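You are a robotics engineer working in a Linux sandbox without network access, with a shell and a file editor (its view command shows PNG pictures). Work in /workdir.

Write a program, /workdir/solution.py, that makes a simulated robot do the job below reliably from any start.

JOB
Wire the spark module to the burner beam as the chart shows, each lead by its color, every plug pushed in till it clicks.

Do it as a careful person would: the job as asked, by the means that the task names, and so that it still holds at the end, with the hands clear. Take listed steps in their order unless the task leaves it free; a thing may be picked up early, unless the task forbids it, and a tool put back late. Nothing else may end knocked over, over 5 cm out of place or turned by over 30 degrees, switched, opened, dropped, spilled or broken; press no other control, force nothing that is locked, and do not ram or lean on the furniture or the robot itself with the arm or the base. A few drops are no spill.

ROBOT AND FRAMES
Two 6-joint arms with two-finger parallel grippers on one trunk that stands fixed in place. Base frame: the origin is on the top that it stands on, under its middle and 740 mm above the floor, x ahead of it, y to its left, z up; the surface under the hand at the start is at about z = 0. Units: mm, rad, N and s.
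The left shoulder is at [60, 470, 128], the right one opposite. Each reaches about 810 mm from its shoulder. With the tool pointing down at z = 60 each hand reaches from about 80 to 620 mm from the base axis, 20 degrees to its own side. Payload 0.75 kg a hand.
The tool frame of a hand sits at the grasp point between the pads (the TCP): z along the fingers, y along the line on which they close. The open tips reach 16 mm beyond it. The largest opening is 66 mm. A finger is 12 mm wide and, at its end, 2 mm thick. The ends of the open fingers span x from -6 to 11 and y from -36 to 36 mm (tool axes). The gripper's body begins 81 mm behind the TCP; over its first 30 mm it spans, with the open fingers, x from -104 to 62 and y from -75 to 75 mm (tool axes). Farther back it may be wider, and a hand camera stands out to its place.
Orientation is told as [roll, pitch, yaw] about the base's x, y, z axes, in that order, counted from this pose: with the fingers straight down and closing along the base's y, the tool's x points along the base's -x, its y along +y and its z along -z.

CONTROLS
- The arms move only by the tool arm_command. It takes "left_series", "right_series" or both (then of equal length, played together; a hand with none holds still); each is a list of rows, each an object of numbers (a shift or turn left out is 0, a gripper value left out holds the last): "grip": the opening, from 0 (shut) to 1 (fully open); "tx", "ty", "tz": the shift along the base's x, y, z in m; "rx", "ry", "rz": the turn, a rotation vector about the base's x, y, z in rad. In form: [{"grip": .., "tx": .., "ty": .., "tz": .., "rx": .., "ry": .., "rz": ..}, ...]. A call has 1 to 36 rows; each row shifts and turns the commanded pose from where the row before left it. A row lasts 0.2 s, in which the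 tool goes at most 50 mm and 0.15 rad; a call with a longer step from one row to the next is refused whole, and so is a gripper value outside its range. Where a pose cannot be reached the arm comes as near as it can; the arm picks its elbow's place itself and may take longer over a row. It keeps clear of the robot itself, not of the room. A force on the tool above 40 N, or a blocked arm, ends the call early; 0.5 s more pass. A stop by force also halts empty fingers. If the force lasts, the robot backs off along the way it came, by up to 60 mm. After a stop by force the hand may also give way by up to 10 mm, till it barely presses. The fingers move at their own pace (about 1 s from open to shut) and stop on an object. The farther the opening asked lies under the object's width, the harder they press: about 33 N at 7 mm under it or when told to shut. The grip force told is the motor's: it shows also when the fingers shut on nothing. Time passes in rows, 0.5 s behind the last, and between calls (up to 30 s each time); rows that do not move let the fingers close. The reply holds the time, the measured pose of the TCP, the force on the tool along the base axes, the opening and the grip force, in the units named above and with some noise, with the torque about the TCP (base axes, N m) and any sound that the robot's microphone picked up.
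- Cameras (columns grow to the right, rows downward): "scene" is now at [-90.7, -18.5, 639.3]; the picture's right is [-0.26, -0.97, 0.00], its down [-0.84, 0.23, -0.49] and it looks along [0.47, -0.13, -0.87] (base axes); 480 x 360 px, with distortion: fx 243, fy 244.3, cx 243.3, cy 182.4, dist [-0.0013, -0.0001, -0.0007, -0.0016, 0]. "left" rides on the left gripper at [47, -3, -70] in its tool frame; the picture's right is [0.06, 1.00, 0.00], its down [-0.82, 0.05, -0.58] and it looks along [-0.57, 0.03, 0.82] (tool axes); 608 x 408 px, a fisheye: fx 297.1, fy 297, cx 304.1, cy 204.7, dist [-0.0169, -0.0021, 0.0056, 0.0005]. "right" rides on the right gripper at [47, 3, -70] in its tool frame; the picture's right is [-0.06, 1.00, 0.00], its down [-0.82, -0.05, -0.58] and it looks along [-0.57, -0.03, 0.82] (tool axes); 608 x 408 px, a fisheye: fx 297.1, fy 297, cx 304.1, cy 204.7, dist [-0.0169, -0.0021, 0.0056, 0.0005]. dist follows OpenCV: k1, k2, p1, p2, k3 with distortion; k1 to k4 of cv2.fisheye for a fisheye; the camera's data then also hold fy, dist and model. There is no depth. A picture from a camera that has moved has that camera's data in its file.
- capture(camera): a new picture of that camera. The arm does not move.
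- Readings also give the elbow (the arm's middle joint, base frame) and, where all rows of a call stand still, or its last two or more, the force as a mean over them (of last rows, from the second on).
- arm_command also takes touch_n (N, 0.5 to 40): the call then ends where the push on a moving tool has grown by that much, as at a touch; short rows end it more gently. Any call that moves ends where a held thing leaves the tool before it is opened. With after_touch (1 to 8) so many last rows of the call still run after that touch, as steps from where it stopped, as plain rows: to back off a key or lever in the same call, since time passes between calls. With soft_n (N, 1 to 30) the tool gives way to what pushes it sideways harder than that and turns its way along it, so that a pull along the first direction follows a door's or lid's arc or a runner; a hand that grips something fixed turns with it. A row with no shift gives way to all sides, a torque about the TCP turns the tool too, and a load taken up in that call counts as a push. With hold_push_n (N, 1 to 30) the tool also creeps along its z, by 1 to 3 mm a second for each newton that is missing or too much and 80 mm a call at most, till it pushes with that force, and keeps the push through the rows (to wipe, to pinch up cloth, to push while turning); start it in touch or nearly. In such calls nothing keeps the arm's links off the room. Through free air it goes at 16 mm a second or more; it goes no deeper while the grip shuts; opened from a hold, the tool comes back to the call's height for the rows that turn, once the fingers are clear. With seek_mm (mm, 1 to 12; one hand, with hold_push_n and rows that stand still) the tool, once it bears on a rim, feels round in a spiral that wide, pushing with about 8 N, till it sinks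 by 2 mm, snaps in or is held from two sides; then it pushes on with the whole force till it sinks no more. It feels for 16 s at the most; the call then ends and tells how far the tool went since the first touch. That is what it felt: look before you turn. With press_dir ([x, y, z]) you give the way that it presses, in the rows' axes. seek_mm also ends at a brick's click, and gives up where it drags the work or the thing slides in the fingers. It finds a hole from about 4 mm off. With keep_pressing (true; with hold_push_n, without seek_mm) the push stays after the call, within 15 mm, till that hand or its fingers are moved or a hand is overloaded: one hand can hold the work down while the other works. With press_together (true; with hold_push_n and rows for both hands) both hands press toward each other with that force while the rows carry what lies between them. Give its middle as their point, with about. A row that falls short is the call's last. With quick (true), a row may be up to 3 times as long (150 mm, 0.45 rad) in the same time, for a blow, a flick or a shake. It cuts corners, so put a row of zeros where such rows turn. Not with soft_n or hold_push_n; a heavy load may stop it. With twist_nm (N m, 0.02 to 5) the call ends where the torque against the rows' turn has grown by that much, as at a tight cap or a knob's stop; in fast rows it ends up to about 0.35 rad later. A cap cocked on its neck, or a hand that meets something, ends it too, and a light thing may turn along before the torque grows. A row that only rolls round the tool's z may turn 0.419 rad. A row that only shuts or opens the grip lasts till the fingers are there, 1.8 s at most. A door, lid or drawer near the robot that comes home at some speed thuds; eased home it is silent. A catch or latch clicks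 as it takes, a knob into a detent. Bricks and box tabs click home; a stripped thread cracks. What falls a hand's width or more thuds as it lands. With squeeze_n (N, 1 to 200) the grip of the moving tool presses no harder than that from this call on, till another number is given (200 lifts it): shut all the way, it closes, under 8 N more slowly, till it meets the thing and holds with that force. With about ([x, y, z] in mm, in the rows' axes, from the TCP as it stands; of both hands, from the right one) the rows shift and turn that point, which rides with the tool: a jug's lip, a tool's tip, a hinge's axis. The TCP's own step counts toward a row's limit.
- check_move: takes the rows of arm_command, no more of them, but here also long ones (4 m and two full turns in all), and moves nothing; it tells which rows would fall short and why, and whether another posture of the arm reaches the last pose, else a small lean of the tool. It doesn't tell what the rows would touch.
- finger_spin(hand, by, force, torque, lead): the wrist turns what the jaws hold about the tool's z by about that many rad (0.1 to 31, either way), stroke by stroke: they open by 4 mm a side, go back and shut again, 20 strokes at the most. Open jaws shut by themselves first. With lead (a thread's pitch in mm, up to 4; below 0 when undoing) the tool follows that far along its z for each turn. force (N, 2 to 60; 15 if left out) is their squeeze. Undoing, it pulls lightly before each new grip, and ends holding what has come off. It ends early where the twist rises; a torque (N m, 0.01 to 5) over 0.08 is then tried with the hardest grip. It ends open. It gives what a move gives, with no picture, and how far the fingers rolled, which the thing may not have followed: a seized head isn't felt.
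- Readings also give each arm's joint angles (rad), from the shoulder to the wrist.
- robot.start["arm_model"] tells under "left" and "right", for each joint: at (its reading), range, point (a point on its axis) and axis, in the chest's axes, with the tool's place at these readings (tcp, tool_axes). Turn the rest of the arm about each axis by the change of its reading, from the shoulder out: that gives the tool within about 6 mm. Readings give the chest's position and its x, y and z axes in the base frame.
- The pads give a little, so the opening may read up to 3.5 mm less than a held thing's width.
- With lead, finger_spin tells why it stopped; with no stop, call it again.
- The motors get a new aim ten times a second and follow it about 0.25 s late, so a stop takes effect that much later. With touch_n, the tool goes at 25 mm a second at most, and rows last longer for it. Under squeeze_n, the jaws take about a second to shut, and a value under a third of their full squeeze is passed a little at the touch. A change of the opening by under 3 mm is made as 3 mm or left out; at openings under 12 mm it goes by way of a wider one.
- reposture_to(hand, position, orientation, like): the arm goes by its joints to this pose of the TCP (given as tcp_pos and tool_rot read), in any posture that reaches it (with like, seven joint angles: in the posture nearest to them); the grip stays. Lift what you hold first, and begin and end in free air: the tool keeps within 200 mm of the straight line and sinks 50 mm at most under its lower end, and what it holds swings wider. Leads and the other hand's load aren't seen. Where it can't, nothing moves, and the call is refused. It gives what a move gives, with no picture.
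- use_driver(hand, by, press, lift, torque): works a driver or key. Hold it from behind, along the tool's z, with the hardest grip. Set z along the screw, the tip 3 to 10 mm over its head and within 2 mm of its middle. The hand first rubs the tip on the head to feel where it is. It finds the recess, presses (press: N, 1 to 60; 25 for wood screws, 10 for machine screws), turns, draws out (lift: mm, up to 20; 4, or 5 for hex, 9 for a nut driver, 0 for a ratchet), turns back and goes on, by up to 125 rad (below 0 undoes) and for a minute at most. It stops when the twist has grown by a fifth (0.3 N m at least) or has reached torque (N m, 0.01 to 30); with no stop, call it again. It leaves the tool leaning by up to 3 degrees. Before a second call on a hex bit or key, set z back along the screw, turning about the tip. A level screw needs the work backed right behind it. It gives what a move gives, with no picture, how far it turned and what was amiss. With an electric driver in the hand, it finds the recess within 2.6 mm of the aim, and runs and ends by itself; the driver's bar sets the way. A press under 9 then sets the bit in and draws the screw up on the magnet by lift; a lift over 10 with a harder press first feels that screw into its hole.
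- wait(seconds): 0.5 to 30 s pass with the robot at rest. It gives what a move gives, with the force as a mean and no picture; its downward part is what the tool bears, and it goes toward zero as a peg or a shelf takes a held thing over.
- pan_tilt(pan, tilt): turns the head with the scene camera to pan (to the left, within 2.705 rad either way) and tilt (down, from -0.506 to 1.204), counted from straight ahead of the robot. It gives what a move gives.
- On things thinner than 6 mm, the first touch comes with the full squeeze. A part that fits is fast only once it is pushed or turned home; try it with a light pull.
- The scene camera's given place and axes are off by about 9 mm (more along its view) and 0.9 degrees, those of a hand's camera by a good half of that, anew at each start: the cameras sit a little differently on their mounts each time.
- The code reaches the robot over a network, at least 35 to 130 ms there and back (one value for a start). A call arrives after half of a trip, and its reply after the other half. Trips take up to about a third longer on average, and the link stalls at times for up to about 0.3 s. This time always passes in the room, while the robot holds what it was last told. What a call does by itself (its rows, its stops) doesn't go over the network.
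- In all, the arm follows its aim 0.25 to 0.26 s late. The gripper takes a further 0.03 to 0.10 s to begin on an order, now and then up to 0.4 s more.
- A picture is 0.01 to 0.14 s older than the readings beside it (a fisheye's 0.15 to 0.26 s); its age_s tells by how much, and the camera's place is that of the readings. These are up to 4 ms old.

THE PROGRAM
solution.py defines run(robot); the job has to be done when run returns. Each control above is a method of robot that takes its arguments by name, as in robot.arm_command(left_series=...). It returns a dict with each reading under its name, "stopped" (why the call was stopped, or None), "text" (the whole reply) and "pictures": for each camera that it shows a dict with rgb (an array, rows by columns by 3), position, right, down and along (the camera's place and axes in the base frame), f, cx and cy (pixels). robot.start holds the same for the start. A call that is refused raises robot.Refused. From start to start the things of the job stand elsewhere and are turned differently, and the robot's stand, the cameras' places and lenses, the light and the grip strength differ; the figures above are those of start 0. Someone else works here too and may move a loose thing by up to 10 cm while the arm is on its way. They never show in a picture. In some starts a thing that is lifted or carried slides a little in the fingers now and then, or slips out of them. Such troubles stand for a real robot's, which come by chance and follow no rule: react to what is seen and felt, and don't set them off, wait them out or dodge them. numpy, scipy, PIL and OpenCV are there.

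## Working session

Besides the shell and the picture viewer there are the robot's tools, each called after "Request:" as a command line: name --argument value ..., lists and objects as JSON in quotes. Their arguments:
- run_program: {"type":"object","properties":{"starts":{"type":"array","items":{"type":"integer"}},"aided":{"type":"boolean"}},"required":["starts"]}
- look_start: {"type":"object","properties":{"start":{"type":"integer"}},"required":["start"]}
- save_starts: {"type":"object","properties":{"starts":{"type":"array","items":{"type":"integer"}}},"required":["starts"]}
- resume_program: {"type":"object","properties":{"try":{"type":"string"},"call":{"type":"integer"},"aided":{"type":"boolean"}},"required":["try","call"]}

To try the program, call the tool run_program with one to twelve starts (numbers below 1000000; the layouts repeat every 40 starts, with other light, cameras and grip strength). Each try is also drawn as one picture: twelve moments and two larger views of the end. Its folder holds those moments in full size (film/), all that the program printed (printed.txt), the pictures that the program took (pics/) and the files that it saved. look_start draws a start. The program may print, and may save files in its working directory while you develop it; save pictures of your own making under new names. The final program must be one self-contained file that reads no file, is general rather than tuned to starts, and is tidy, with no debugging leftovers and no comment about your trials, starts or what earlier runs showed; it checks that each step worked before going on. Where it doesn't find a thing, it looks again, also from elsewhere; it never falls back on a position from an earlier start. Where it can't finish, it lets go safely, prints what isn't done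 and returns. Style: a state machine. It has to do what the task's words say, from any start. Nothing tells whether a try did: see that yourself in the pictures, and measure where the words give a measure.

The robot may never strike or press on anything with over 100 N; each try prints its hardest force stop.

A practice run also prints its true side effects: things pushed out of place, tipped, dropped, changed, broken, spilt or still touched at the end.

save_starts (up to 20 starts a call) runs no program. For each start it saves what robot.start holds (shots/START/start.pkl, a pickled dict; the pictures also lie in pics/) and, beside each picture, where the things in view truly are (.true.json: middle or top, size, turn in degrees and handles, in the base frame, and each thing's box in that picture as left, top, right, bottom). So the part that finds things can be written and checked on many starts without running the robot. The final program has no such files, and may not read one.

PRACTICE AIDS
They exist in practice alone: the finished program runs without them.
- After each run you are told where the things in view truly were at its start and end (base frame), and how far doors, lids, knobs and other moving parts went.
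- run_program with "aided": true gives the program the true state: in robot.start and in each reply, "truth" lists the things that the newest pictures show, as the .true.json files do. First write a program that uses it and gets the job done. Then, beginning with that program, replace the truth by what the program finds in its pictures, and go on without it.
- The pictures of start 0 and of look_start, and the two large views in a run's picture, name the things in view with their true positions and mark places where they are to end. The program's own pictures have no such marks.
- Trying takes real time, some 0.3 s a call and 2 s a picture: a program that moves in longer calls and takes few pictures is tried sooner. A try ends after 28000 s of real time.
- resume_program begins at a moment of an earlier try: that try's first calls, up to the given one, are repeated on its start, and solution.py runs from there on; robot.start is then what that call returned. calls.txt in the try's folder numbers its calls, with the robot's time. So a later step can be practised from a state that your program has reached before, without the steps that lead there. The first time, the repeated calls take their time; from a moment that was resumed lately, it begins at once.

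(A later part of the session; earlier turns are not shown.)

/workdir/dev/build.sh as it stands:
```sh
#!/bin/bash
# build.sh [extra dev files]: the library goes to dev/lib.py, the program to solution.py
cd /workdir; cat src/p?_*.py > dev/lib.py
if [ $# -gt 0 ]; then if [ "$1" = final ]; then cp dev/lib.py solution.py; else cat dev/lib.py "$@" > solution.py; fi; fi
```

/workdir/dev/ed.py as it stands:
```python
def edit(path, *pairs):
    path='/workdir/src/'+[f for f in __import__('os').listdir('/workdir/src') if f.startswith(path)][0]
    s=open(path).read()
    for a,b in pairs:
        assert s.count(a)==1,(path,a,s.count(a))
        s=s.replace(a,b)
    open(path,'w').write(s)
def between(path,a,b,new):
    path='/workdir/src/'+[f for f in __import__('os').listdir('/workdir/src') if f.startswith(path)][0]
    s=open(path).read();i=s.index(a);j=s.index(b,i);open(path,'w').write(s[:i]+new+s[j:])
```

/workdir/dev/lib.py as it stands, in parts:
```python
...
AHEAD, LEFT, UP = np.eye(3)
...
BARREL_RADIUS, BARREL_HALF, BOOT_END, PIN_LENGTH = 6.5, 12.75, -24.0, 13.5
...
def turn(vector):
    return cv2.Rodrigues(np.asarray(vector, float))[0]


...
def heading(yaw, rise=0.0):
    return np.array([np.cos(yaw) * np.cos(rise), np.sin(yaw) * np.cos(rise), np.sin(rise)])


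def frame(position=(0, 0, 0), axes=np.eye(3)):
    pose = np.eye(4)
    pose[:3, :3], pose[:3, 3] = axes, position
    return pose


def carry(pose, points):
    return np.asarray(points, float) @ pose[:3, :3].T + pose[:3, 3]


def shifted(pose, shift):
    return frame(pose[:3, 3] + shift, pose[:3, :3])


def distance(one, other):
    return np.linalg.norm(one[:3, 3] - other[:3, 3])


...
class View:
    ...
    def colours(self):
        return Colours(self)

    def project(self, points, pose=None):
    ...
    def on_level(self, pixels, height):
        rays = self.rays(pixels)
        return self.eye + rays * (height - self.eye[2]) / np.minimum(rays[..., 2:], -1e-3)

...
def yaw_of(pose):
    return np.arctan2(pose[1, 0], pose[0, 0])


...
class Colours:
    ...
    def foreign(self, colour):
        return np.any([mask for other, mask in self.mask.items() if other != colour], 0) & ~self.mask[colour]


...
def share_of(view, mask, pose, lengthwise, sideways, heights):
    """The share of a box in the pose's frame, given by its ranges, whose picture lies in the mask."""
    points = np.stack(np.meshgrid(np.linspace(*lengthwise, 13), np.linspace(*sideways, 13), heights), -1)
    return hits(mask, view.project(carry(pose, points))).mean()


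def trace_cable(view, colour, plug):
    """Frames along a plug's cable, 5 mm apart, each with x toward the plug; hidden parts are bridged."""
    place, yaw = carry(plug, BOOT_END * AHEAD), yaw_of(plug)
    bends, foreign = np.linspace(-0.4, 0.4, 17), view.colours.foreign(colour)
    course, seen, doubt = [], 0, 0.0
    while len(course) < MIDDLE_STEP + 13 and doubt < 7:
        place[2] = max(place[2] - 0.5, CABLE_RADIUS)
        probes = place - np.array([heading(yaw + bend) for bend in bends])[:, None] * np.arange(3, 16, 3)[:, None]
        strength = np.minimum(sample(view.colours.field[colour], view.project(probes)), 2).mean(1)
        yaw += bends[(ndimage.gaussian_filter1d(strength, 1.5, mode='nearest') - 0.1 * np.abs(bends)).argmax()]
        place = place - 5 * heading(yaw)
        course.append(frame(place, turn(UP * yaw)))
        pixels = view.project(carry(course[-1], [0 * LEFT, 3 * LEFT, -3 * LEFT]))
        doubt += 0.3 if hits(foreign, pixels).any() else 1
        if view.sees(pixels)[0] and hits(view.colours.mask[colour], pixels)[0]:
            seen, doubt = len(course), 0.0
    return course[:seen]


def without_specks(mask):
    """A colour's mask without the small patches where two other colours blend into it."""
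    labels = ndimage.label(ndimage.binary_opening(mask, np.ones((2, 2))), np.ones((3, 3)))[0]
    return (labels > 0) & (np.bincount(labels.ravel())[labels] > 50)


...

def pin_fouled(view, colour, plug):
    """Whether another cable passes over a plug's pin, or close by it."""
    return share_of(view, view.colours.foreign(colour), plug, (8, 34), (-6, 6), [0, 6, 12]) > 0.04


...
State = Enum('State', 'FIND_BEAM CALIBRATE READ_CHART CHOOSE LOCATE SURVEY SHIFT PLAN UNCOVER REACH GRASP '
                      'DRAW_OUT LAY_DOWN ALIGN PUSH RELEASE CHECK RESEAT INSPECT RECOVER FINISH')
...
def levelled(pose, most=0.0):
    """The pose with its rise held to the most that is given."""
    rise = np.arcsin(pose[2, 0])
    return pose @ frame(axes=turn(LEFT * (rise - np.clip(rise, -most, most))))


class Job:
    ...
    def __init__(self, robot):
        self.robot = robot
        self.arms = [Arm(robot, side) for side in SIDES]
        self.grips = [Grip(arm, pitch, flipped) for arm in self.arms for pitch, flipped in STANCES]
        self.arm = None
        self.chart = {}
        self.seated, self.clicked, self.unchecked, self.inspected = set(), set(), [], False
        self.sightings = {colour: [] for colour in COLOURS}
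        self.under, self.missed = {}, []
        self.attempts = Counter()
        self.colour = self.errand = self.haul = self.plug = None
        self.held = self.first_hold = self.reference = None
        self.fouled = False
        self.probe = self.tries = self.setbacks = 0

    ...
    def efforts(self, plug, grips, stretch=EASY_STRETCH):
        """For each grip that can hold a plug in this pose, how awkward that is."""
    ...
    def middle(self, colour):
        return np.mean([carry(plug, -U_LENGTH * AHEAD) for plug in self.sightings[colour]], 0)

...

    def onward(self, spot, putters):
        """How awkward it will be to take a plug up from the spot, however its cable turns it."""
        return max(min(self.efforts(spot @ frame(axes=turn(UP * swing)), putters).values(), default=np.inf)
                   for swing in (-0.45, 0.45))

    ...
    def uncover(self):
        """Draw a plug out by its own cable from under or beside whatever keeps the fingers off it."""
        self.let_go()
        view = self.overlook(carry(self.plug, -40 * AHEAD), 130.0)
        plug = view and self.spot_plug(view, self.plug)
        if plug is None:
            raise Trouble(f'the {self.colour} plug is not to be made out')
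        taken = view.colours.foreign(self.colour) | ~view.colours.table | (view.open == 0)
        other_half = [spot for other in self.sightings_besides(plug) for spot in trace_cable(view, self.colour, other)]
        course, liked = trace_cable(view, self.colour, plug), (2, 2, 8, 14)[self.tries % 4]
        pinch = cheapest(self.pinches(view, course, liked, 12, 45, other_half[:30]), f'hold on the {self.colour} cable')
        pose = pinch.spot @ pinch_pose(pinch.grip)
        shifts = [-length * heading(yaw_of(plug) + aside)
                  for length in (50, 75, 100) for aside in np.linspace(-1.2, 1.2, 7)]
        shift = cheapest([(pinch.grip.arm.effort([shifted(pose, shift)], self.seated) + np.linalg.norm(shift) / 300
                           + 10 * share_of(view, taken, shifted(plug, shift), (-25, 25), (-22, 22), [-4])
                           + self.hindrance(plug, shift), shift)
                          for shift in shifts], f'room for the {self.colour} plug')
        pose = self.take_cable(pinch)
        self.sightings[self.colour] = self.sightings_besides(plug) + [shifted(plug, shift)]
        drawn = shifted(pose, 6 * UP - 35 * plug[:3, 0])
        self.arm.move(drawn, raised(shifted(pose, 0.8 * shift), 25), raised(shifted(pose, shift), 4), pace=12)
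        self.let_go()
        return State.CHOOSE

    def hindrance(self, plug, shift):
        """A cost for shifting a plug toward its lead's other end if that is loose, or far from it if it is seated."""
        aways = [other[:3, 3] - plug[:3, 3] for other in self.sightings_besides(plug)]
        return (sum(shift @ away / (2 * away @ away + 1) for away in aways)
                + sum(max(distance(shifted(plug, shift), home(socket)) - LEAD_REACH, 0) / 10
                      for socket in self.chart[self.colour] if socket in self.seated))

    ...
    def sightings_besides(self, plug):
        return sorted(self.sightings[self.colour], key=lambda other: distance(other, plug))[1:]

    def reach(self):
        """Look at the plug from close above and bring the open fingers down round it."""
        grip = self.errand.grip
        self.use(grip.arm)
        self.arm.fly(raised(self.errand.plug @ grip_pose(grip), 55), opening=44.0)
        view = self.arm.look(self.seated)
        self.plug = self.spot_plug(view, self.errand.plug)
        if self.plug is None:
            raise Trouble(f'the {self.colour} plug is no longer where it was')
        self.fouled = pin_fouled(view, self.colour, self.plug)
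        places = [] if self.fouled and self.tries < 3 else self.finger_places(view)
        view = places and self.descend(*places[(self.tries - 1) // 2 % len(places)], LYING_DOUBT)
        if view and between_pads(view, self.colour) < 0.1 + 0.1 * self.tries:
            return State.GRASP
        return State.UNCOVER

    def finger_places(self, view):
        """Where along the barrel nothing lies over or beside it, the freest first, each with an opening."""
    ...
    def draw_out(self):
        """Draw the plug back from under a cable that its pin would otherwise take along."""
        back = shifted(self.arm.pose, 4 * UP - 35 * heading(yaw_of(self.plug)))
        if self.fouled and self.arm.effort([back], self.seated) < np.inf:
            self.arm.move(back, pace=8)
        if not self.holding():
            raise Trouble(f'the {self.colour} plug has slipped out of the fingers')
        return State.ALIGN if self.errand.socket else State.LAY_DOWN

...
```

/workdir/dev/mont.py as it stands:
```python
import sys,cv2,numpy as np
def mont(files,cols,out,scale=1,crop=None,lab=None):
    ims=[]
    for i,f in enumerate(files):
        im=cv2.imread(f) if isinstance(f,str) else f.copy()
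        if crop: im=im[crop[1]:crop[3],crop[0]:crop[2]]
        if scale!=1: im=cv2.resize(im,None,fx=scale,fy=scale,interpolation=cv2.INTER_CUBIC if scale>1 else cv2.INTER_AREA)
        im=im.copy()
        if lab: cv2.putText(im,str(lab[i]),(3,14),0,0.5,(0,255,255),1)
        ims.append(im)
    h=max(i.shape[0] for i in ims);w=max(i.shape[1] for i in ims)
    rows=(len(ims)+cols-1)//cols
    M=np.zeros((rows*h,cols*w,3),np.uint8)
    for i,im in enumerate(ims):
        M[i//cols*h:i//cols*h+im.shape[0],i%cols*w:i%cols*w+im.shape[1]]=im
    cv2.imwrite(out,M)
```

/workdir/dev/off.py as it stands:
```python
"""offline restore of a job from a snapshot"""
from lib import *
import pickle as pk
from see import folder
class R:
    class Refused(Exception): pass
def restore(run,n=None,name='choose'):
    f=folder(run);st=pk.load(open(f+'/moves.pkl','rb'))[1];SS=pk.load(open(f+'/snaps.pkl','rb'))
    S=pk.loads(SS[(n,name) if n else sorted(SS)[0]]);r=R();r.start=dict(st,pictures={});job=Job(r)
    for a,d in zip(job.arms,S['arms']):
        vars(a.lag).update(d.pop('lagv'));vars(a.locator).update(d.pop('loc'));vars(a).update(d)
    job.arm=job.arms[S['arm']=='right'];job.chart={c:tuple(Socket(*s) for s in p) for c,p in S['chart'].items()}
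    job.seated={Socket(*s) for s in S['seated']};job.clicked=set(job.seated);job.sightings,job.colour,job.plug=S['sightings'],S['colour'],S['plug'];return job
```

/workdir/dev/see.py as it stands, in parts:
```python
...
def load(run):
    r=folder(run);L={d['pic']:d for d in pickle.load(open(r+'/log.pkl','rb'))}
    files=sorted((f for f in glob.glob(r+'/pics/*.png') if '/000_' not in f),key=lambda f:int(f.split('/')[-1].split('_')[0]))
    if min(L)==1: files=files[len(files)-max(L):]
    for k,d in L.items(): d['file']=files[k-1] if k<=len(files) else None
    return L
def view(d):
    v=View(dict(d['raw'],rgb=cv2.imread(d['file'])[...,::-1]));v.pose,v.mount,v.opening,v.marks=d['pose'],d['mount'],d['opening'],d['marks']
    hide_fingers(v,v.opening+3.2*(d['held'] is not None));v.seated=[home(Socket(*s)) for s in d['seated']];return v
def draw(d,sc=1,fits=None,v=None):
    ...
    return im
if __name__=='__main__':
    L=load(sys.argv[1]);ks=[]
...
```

View /workdir/v/a.png

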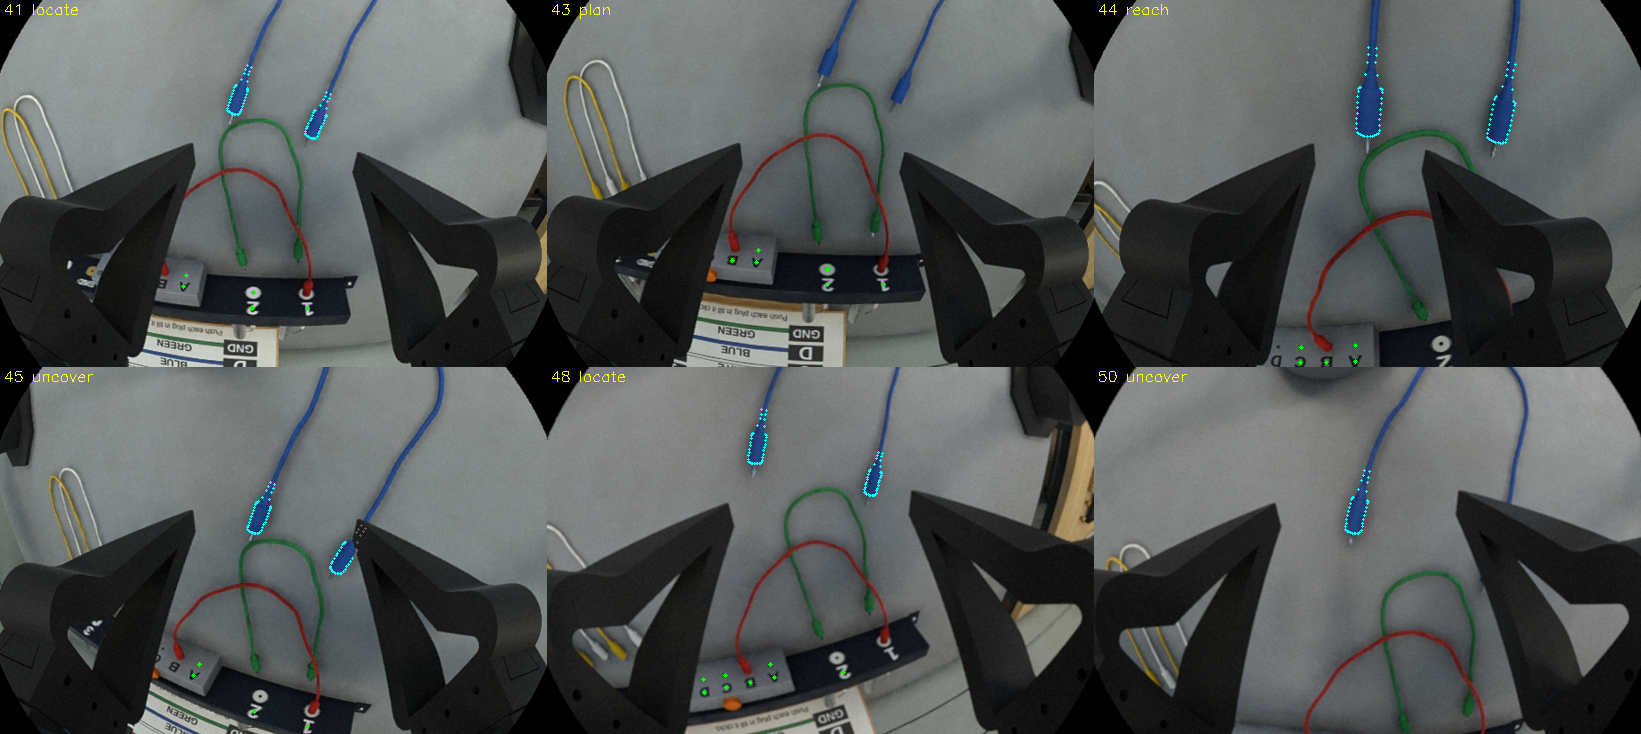

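```bash
cd /workdir/dev; python - <<'E'
from ed import *
edit('p3',('''def pin_fouled(view, colour, plug):
    """Whether another cable passes over a plug's pin, or close by it."""
    return share_of(view, view.colours.foreign(colour), plug, (8, 34), (-6, 6), [0, 6, 12]) > 0.04
''','''def over_pin(view, colour, plug):
    """The colours of the other cables that pass over a plug's pin, or close by it."""
    return [other for other, mask in view.colours.mask.items()
            if share_of(view, mask & ~view.colours.mask[colour], plug, (8, 34), (-6, 6), [0, 6, 12]) > 0.04]
'''))
edit('p5',("""        self.fouled = pin_fouled(view, self.colour, self.plug)
        places = [] if self.fouled and self.tries < 3 else self.finger_places(view)
""","""        self.fouling = over_pin(view, self.colour, self.plug)
        if self.tries < 3 and not all(map(self.open_sockets, self.fouling)):
            return State.UNCOVER
        places = self.finger_places(view)
"""),
("        self.fouled = False\n",""),
("        self.under, self.missed = {}, []\n","        self.under, self.missed, self.fouling = {}, [], []\n"),
("        if self.fouled and self.arm.effort","        if self.fouling and self.arm.effort"),
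('''        """Look at the plug from close above and bring the open fingers down round it."""''',
 '''        """Bring the open fingers down round the plug, unless they could catch in the loop of a wired lead."""'''),
("""        shifts = [-length * heading(yaw_of(plug) + aside)
                  for length in (50, 75, 100) for aside in np.linspace(-1.2, 1.2, 7)]
""","""        shifts = [-length * heading(yaw_of(plug) + aside)
                  for length in (35, 50, 75, 100) for aside in np.linspace(-1.2, 1.2, 7)]
"""),
("""        \"\"\"A cost for shifting a plug toward its lead's other end if that is loose, or far from it if it is seated.\"\"\"
        aways = [other[:3, 3] - plug[:3, 3] for other in self.sightings_besides(plug)]
        return (sum(shift @ away / (2 * away @ away + 1) for away in aways)
""","""        \"\"\"A cost for shifting a plug out of easy reach, toward its lead's loose end or far from a seated one.\"\"\"
        aways = [other[:3, 3] - plug[:3, 3] for other in self.sightings_besides(plug)]
        return (min(self.onward(shifted(levelled(plug), shift), self.grips) / 3, 3)
                + sum(shift @ away / (2 * away @ away + 1) for away in aways)
"""),
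("""    def onward(self, spot, putters):
        \"\"\"How awkward it will be to take a plug up from the spot, however its cable turns it.\"\"\"
        return max(min(self.efforts(spot @ frame(axes=turn(UP * swing)), putters).values(), default=np.inf)
""","""    def onward(self, spot, grips):
        \"\"\"How awkward it will be to take a plug up from the spot, however its cable turns it.\"\"\"
        return max(min(self.efforts(spot @ frame(axes=turn(UP * swing)), grips).values(), default=np.inf)
"""))
E
grep -n "fouled\|pin_fouled" ../src/* debug.py; cat resume.py | head -30; cat rt.py | head -40; grep -n "def shifted" -A4 ../src/p1*
```

```text
# ================================================================ resume from a snapshot
def _restore(robot, folder, n, name='choose'):
    st = _pk.load(open(folder + '/moves.pkl', 'rb'))[1]
    S = _pk.loads(_pk.load(open(folder + '/snaps.pkl', 'rb'))[n, name])
    r = _Robot(robot); r.start = dict(st, pictures={}); _G['n'] = n
    job = _G['job'] = Job(r)
    for a, d in zip(job.arms, S['arms']):
        vars(a.lag).update(d.pop('lagv')); vars(a.locator).update(d.pop('loc')); vars(a).update(d)
    job.arm = job.arms[S['arm'] == 'right']
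    job.chart = {c: tuple(Socket(*s) for s in p) for c, p in S['chart'].items()}
    job.seated = {Socket(*s) for s in S['seated']}; job.clicked = set(job.seated)
    job.sightings, job.colour, job.plug = S['sightings'], S['colour'], S['plug']
    return job
def _finish():
    _pk.dump(_LOG, open('log.pkl', 'wb')); _pk.dump(_SNAP, open('snaps.pkl', 'wb'))
import sys
from off import *
j=restore('25_887');rng=np.random.default_rng(int(sys.argv[1]) if len(sys.argv)>1 else 0)
def rand(arm):
    while True:
        k=rng.integers(3)
        spot=lying((rng.uniform(-400,-30),rng.uniform(-450,650)),rng.uniform(-np.pi,np.pi))
        if k==0: p=frame([spot[0,3],spot[1,3],rng.uniform(130,220)],hand_axes(pitch=rng.choice([0,-0.3]),roll=rng.choice([0,0,0.3,-0.3])));c=[p]
        elif k==1:
            pitch,fl=STANCES[rng.integers(len(STANCES))];q=spot@grip_pose(Grip(arm,pitch,fl));c=[q,shifted(q,[-25,0,50])];p=raised(q,55)
        else:
            q=spot@pinch_pose(Grip(arm,rng.choice([0.2,0.55]),rng.integers(2)));c=[q,raised(q,45)];p=raised(q,45)
        if arm.effort(c)<np.inf and arm.effort([p])<np.inf: return k,p
def seed(arm,pose):
    b=arm.locator.parts()[1]@pose;sw=np.arctan2(*(b[:2,3]-arm.chain.points[0,:2])[::-1]);tw=wrap(np.arctan2(-b[0,1],b[1,1])-sw);s=arm.chain.axes[0,2]
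    return arm.locator.solve(pose,np.array([s*sw,0.7,1.3,0,1.1,-s*tw]))[0]
bad=0;N=500;odd=0
for i in range(N):
    arm=j.arms[i%2];k0,a=rand(arm);k1,b=rand(arm);arm.angles=seed(arm,a);res={}
    arm.move=lambda *g,opening=None:res.update(p=arm.route(g,42.))
    try:
        arm.fly(b)
        if np.abs(res['p'][-1]-seed(arm,b)).max()>0.1: odd+=1;print('odd',arm.side,k0,k1,np.round(arm.angles,1),np.round(res['p'][-1],1),np.round(seed(arm,b),1))
    except Trouble:
        bad+=1
        if bad<25: print(arm.side,k0,k1,np.round((arm.locator.parts()[1]@a)[:3,3]),np.round((arm.locator.parts()[1]@b)[:3,3]),np.round(arm.angles,1),np.round(seed(arm,b),1))
print(bad,odd,N)
35:def shifted(pose, shift):
36-    return frame(pose[:3, 3] + shift, pose[:3, :3])
37-
38-
39-def distance(one, other):
```

```bash
cd /workdir/dev; python - <<'E'
from ed import *
edit('p5',("for length in (35, 50, 75, 100) for","for length in (50, 75, 100) for"))
E
./build.sh; cat > f1.py <<'E'
from see import *
import glob
from multiprocessing import Pool
CH={'yellow':('A','2'),'red':('B','1'),'white':('C','4'),'blue':('D','3'),'green':('GND','GND')}
def one(r):
    run=r.split('/')[-1].replace('start','')
    L=load(run);out=[];tot=0
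    for k,d in L.items():
        if d['state']=='reach' and L[k-1]['state']!='reach':
            fits=[f for f in d['fits'] if f[0]==d['colour'] and f[2] is not None]
            if not fits: continue
            T=min((f[2] for f in fits),key=lambda T:distance(T,d['pose']@inv(d['mount'])))
            v=view(d);tot+=1
            o=over_pin(v,d['colour'],T)
            if o:
                seated=[c for c in o if sum((s[0],s[1]) in (('module',CH[c][0]),('beam',CH[c][1])) for s in d['seated'])==2]
                im=draw(d,1,[(d['colour'],T,T,0)],v);c=v.project(T[:3,3]).astype(int)
                im=cv2.copyMakeBorder(im,120,120,120,120,0)[c[1]:c[1]+240,c[0]:c[0]+240]
                out.append((run,k,d['colour'],o,seated,im))
    return tot,out
if __name__=='__main__':
    R=sorted(glob.glob('/workdir/runs/03[234]_*'))
    res=Pool(4).map(one,R);A=[x for t,o in res for x in o]
    print(sum(t for t,o in res),len(A),sum(bool(a[4]) for a in A))
    S=[a for a in A if a[4]]
    mont([a[5] for a in S],7,'/workdir/v/a.png',lab=[f"{a[0]} {a[1]} {a[4][0]}" for a in S])
E
python f1.py
```

```text
363 48 36
```

View /workdir/v/a.png

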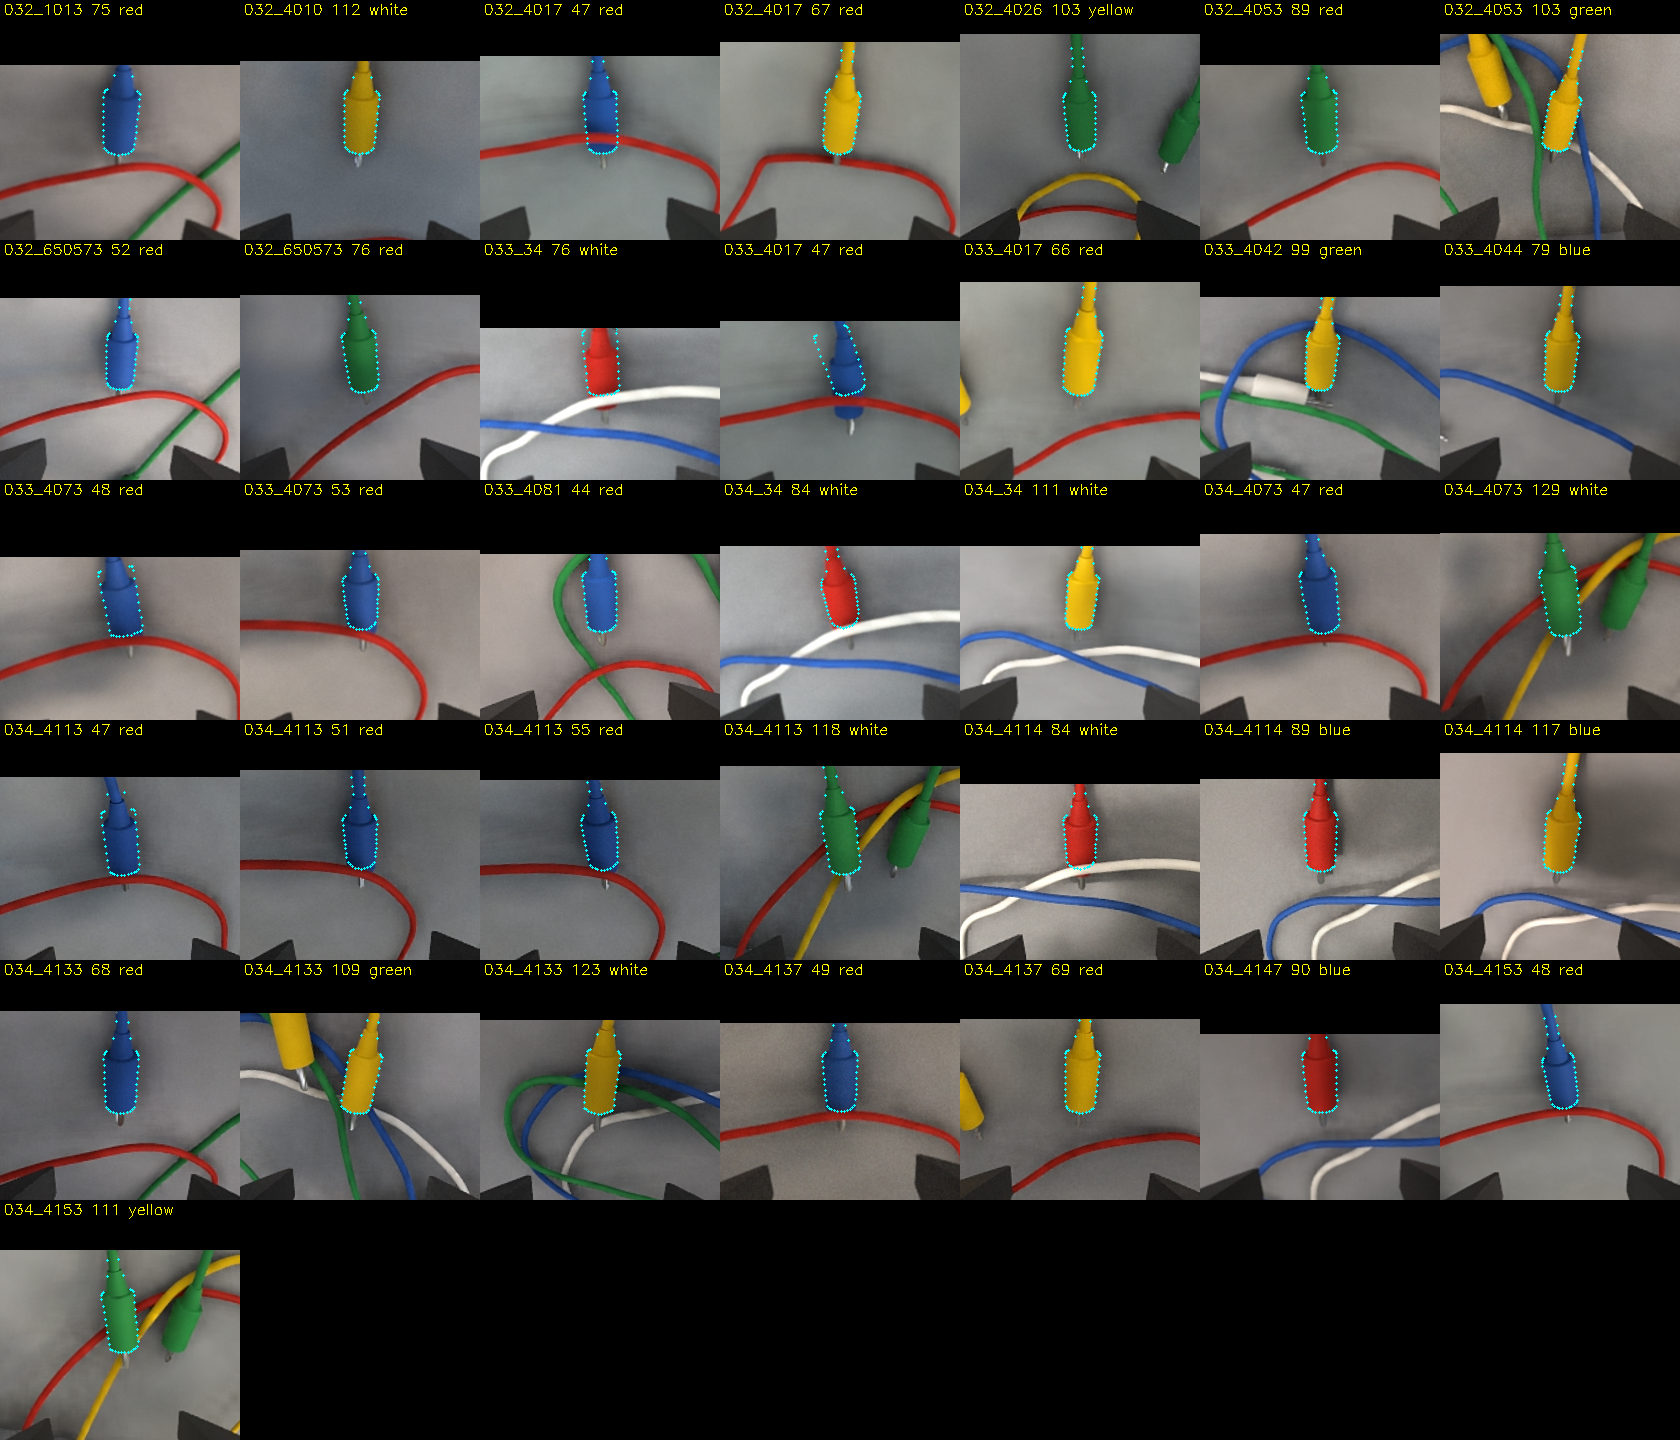

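```bash
cd /workdir/dev; python - <<'E'
from ed import *
edit('p3',('''def over_pin(view, colour, plug):
    """The colours of the other cables that pass over a plug's pin, or close by it."""
    return [other for other, mask in view.colours.mask.items()
            if share_of(view, mask & ~view.colours.mask[colour], plug, (8, 34), (-6, 6), [0, 6, 12]) > 0.04]
''','''def over_pin(view, colour, plug, reach):
    """The colours of the other cables that cross a plug's front end, up to reach mm from its middle."""
    masks = {other: without_specks(mask & ~view.colours.mask[colour]) for other, mask in view.colours.mask.items()}
    return [other for other in masks if share_of(view, masks[other], plug, (8, reach), (-6, 6), [0, 6, 12]) > 0.04]
'''))
edit('p5',("""        self.fouling = over_pin(view, self.colour, self.plug)
        if self.tries < 3 and not all(map(self.open_sockets, self.fouling)):
            return State.UNCOVER
        places = self.finger_places(view)
""","""        if self.tries < 3 and not all(map(self.open_sockets, over_pin(view, self.colour, self.plug, 21))):
            return State.UNCOVER
        places, self.fouling = self.finger_places(view), over_pin(view, self.colour, self.plug, 34)
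"""))
E
./build.sh; sed -i "s/o=over_pin(v,d\['colour'\],T)/o=over_pin(v,d['colour'],T,21)/" f1.py; python f1.py
```

```text
363 31 25
```

View /workdir/v/a.png

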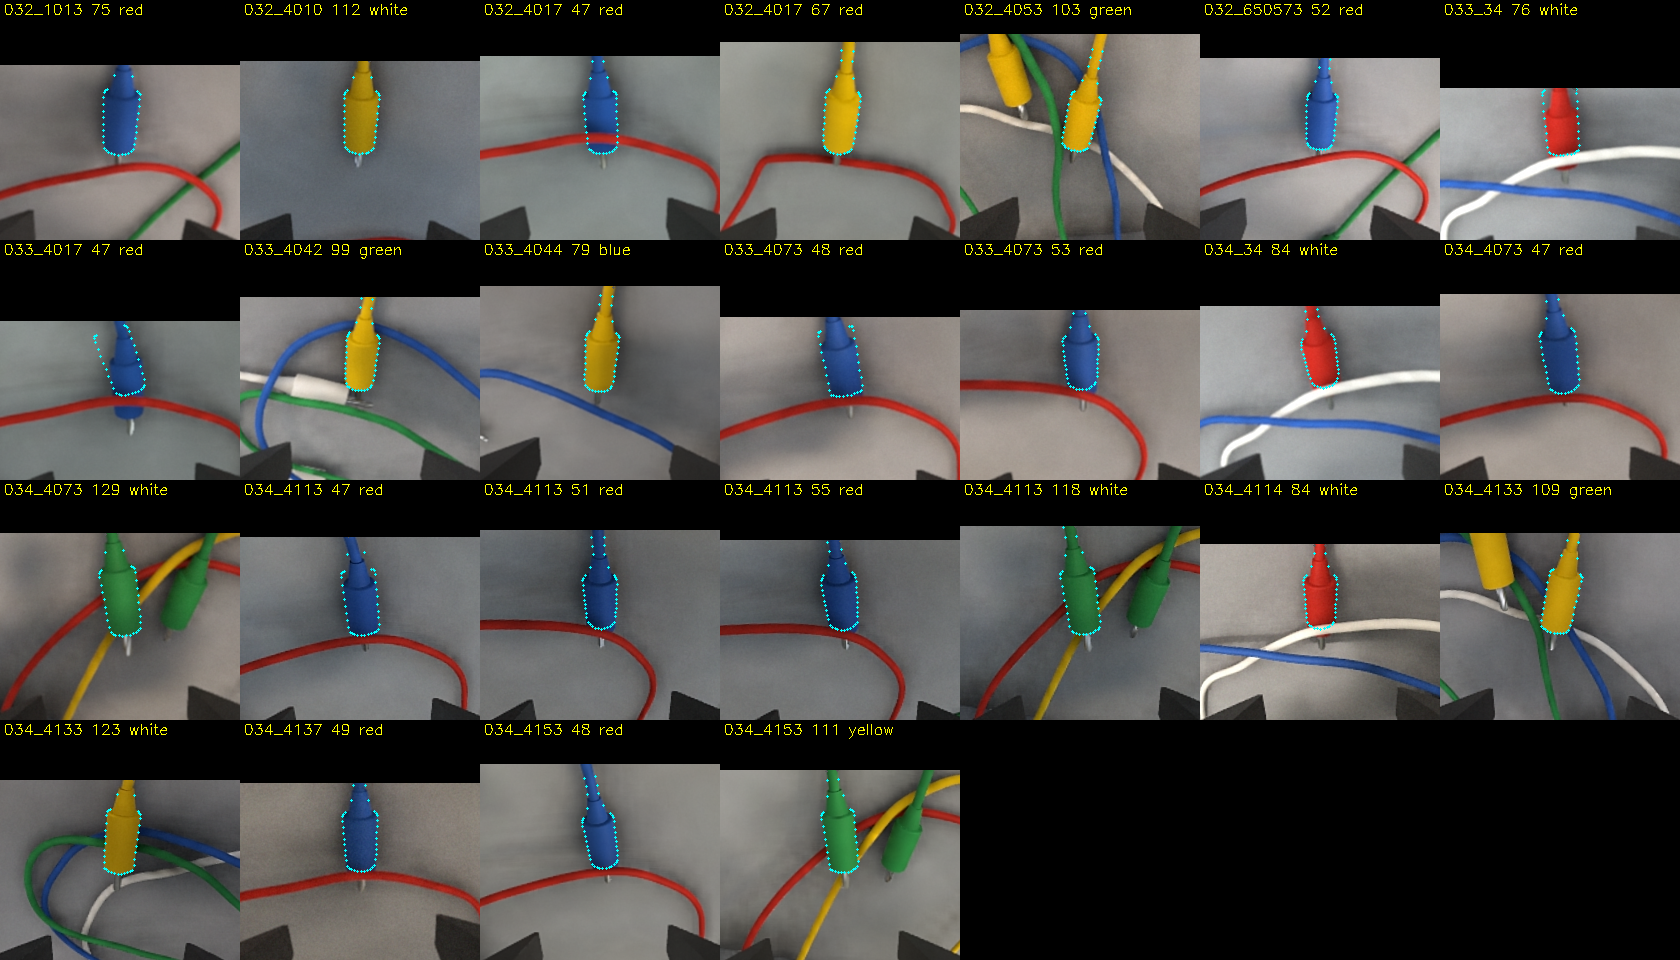

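```bash
cd /workdir/dev; awk '/^UNCOVER blue/{c++} c>=1' ../runs/034_start4113/trace.txt | head -62 | cut -c1-200; python see.py 34_4113 47-55 3 0.9
```

```text
UNCOVER blue #130 sim 243 real 543
   #131 grip 43.6 -> 43.6
   #132 r mv [-144.    68.2   80. ] err [-1.  -0.4 -2.4] rot [-0.1  0.   0.3] F [ 0.1  0.1 -6.5] w 43.6  st 0.00
   #133 r mv [-183.4   37.1  130. ] err [ 0.2  1.7 -2.2] rot [-0.1 -0.2 -0. ] F [ -6.5 -12.   -3.9] w 65.6  st 0.14
   #134 pic48 r marks 12 jump [ 0.2 -0.1  0.1] cpu 1.6
     found blue ['0.94 [-143.3   71.2    5.7] y48.3 r-21.1'] T[346.0, 24.0, 7.0] y54 r0 T[509.0, -235.0, 32.0] y0 r-1
   #135 r mv [-182.9 -343.8  228.7] err [-2.7  0.2  2.6] rot [ 0.1 -0.3 -0.1] F [7.9 2.8 3.8] w 65.6  st 0.00
   #136 l mv [-164.9   41.7   72.1] err [-2.8 -1.3 -2.8] rot [0.2 0.3 0.1] F [-9.  13.5 -1.1] w 26.0  st 0.00
   #137 pic49 l marks 2 jump [ 2.8  2.8 -0.3] cpu 0.4
     cable blue [-162.9   40.2   12.9] y65.9 r0.0 d [-0.  -2.5  0. ]
   #138 l mv [-162.6   40.7   31.1] err [-0.3 -1.7  0.5] rot [ 0.1 -0.1 -0.6] F [ 2.8 -2.6  4.5] w 18.0  st 0.00
   #139 l mv [-162.6   40.7   29.1] err [-1.   0.3 -2.3] rot [ 0.1  0.1 -0. ] F [  7.6 -13.3  -1.3] w 18.0  st 0.00
   #140 l mv [-162.6   40.7   27.6] err [-0.1 -0.9  0.3] rot [-0.1 -0.1  0.1] F [-0.8  1.1 -4.3] w 18.0  st 0.00
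   #141 l mv [-162.6   40.7   26.1] err [ 0.1  0.8 -1.4] rot [-0.1 -0.   0.1] F [ 2.4 -4.4  3.8] w 18.0  st 0.00
   #142 grip 0 -> 0.0
  TROUBLE the fingers have not closed on the blue cable alone
RECOVER blue #142 sim 266 real 568
   #143 grip 24.0 -> 24.0
   #144 l mv [-162.5   42.    80. ] err [ 2.1  0.2 -0.5] rot [0.5 0.  0.2] F [-1.   0.4 -5.5] w 24.0  st 0.00
CHOOSE blue #144 sim 270 real 573
LOCATE blue #144 sim 270 real 573
   #145 l mv [-173.2  125.   172. ] err [-0.6  0.3  1.9] rot [-0.  -0.2 -0. ] F [  8.5 -10.9   1.4] w 66.0  st 0.00
   #146 pic50 l marks 9 jump [ 0.4 -1.  -0.7] cpu 1.1
     found blue ['1.05 [-142.    72.4    6.7] y76.7 r2.0'] T[346.0, 24.0, 7.0] y75 r0 T[509.0, -235.0, 32.0] y0 r-1
PLAN blue #146 sim 274 real 581
   errand right 0.5 False [-142.    72.4    6.7] y76.7 r0.0 -> ('module', 'D') [-12.8 -34.   32. ] y0.0 r0.0 roll 0.00
REACH blue #146 sim 274 real 581
   #147 l mv [-177.1  433.6  229.8] err [-0.2 -0.3  3.8] rot [ 0.  -0.2  0.1] F [ 7.8 -3.9  3.6] w 66.0  st 0.00
   #148 r mv [-142.4   71.    73.7] err [ 0.6 -2.  -1.5] rot [-0.1 -0.  -0.1] F [ -5.7 -10.4   1.2] w 43.6  st 0.00
   #149 pic51 r marks 3 jump [ 0.9 -0.5 -0.1] cpu 0.6
     found blue ['0.99 [-142.1   71.7    5.4] y76.2 r-15.7'] T[346.0, 24.0, 7.0] y75 r0 T[509.0, -235.0, 32.0] y0 r-1
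UNCOVER blue #149 sim 282 real 591
   #150 grip 43.6 -> 43.6
   #151 r mv [-140.9   69.2   80. ] err [-0.2  0.4 -2.6] rot [-0.4  0.3 -0. ] F [ 0.5 -0.2 -6.6] w 43.6  st 0.00
   #152 r mv [-166.2   -4.2  124.2] err [ 0.1 -1.1 -1.9] rot [-0.2 -0.   0.1] F [ 4.3  8.2 -2.5] w 65.6  st 0.00
   #153 pic52 r marks 9 jump [0.1 0.5 0. ] cpu 1.4
     found blue ['0.91 [-142.2   71.4    6.2] y70.9 r-20.2'] T[346.0, 24.0, 7.0] y75 r0 T[509.0, -235.0, 32.0] y0 r-1
   #154 r mv [-160.6    6.    69.3] err [-1.7  0.5 -0. ] rot [ 0.1  0.1 -0. ] F [1.6 1.9 4.3] w 25.6  st 0.00
   #155 pic53 r marks 3 jump [ 0.2 -0.   0. ] cpu 0.6
     cable blue [-159.     6.2   10. ] y77.3 r0.0 d [-0.  -1.5  0. ]
   #156 r mv [-159.1    5.6   28.3] err [ 1.3 -0.  -1.2] rot [-0.  -0.1  0.1] F [2.  2.9 4.2] w 17.6  st 0.00
   #157 r mv [-159.1    5.6   26.3] err [-0.5 -0.1 -0.9] rot [0.1 0.  0.1] F [ 9.  10.3 -2.4] w 17.6  st 0.00
   #158 r mv [-159.1    5.6   24.8] err [0.8 1.9 1.1] rot [ 0.2 -0.2  0.2] F [ -5.4 -10.1  -0.7] w 17.6  st 0.00
   #159 r mv [-159.1    5.6   23.3] err [-0.7 -0.9 -1.3] rot [0.  0.1 0. ] F [-1.  -1.2  2.5] w 17.6  st 0.00
   #160 grip 0 -> 0.0
  TROUBLE the fingers have not closed on the blue cable alone
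RECOVER blue #160 sim 303 real 621
   #161 grip 24.0 -> 24.0
   #162 r mv [-159.5    4.1   80. ] err [ 1.1  0.9 -0.1] rot [-0.3 -0.   0. ] F [ 0.1 -0.3 -6.3] w 24.0  st 0.00
CHOOSE blue #162 sim 306 real 623
LOCATE blue #162 sim 306 real 623
   #163 r mv [-172.4   19.2  172. ] err [ 0.2 -1.5  1.6] rot [-0.1  0.1  0.1] F [ 0.1 -0.5 -5.7] w 66.0  st 0.00
   #164 pic54 r marks 10 jump [-0.2  0.2 -0. ] cpu 1.4
     found blue ['1.08 [-141.4   73.1    5.4] y74.1 r-7.0'] T[346.0, 24.0, 7.0] y75 r0 T[509.0, -235.0, 32.0] y0 r-1
PLAN blue #164 sim 310 real 633
   errand right 0.5 False [-141.4   73.1    5.4] y74.1 r0.0 -> ('module', 'D') [-12.8 -34.   32. ] y0.0 r0.0 roll 0.00
REACH blue #164 sim 310 real 634
   #165 r mv [-141.8   71.8   72.4] err [-0.2  0.7  1.3] rot [ 0.3 -0.1 -0.2] F [-0.4  1.2  4.6] w 44.0  st 0.00
   #166 pic55 r marks 3 jump [ 0.4 -0.3 -0.1] cpu 0.8
     found blue ['0.89 [-142.2   70.8    6. ] y75.5 r-13.8'] T[346.0, 24.0, 7.0] y75 r0 T[509.0, -235.0, 32.0] y0 r-1
   #167 r mv [-141.8   72.2   35. ] err [-0.5 -0.3 -1. ] rot [-0.3 -0.2 -0.1] F [ -8.1 -12.7  -0.8] w 20.8  st 0.00
   #168 pic56 r marks 1 jump [ 0.1 -0.2 -0. ] cpu 0.4
```

View /workdir/v/a.png

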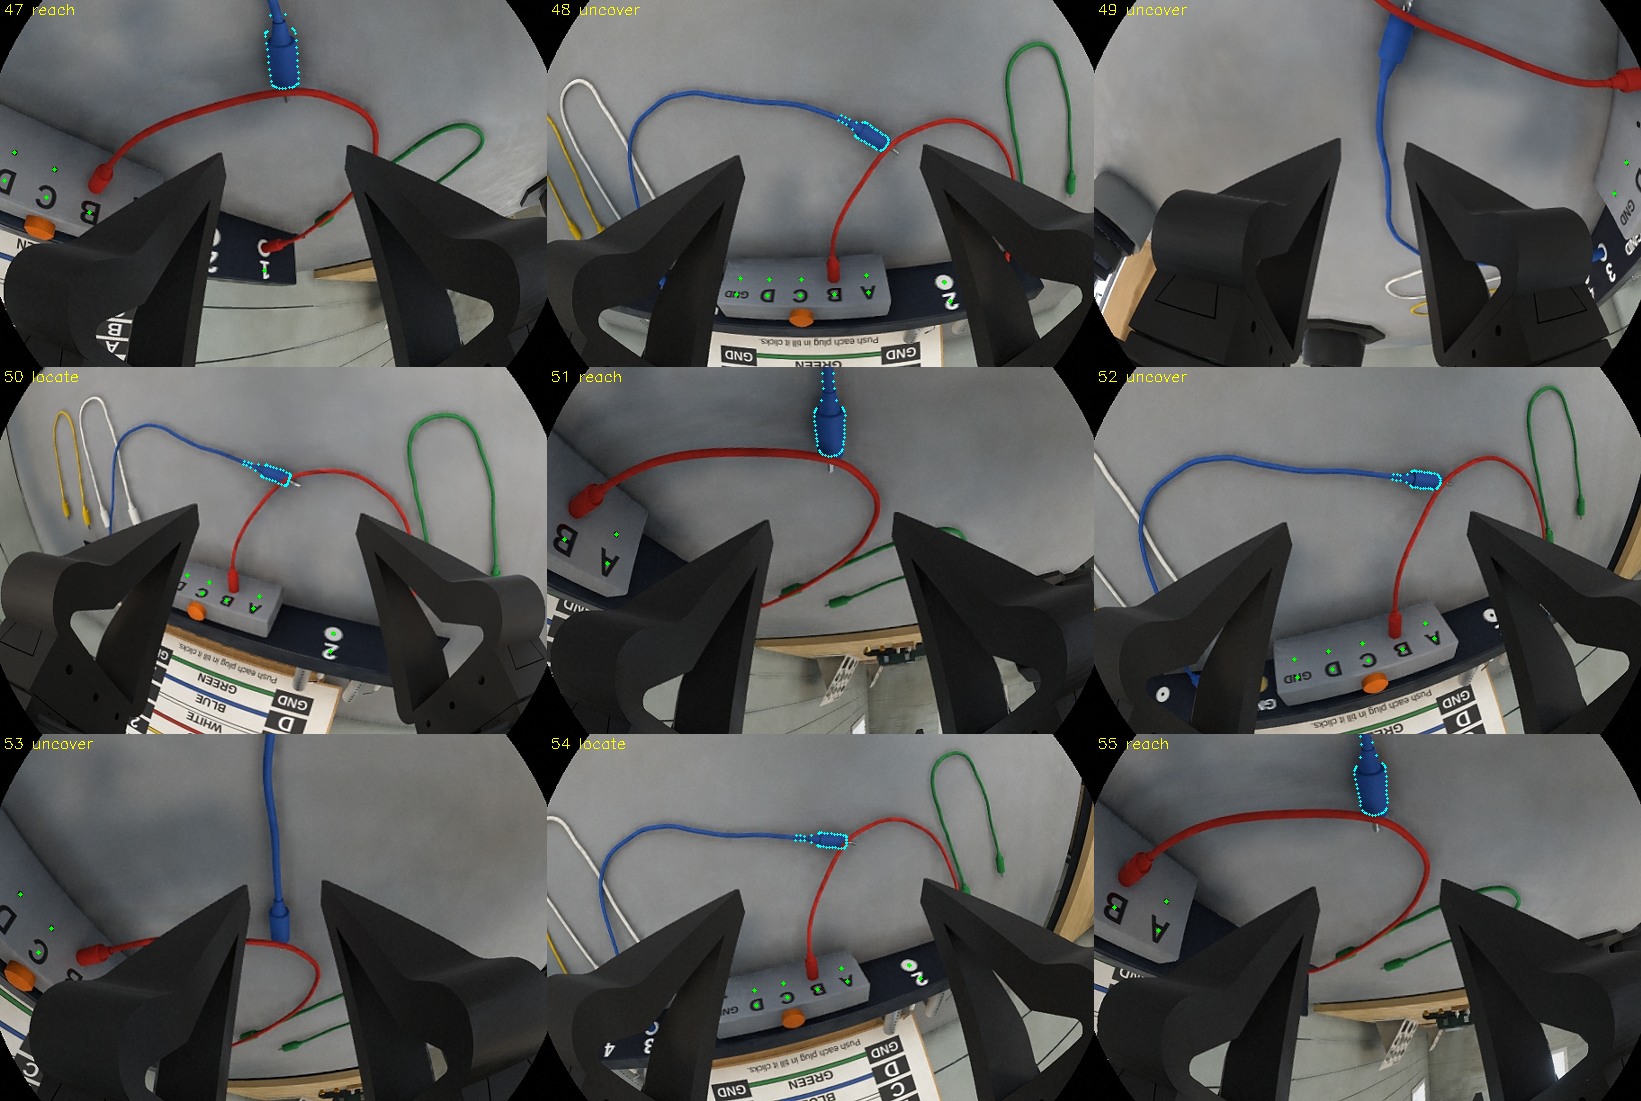

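```bash
cd /workdir/dev; grep -n "def on_level" -A8 ../src/p1*; python - <<'E'
from ed import *
edit('p3',('''    place, yaw = carry(plug, BOOT_END * AHEAD), yaw_of(plug)
''','''    boot = carry(plug, BOOT_END * AHEAD)
    place, yaw = view.on_level(view.project(boot), min(boot[2], plug[2, 3])), yaw_of(plug)
'''))
E
./build.sh; cat > f2.py <<'E'
from see import *
import time
L=load('34_4113')
for k in (48,52):
    d=L[k];v=view(d);T=[f[2] for f in d['fits'] if f[2] is not None][0]
    c=trace_cable(v,'blue',T);print(len(c),[np.round(x[:3,3],1) for x in c[:10:2]])
E
python f2.py; awk 'length>120' ../src/*; ./build.sh dev/debug.py
```

```text
196:    def on_level(self, pixels, height):
197-        rays = self.rays(pixels)
198-        return self.eye + rays * (height - self.eye[2]) / np.minimum(rays[..., 2:], -1e-3)
199-
200-    def grain(self, point):
201-        """The size of a pixel at that point, in mm."""
202-        return np.linalg.norm(point - self.eye, axis=-1) / self.focal[0]
203-
204-    def sees(self, pixels):
50 [array([-157.1,   51. ,    5.2]), array([-161.5,   42. ,    4.2]), array([-165.7,   32.9,    3.2]), array([-169.1,   23.5,    2.2]), array([-172.1,   14. ,    2. ])]
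50 [array([-147.8,   49. ,    5.7]), array([-150.1,   39.3,    4.7]), array([-152.7,   29.6,    3.7]), array([-155. ,   19.9,    2.7]), array([-157.3,   10.1,    2. ])]
```

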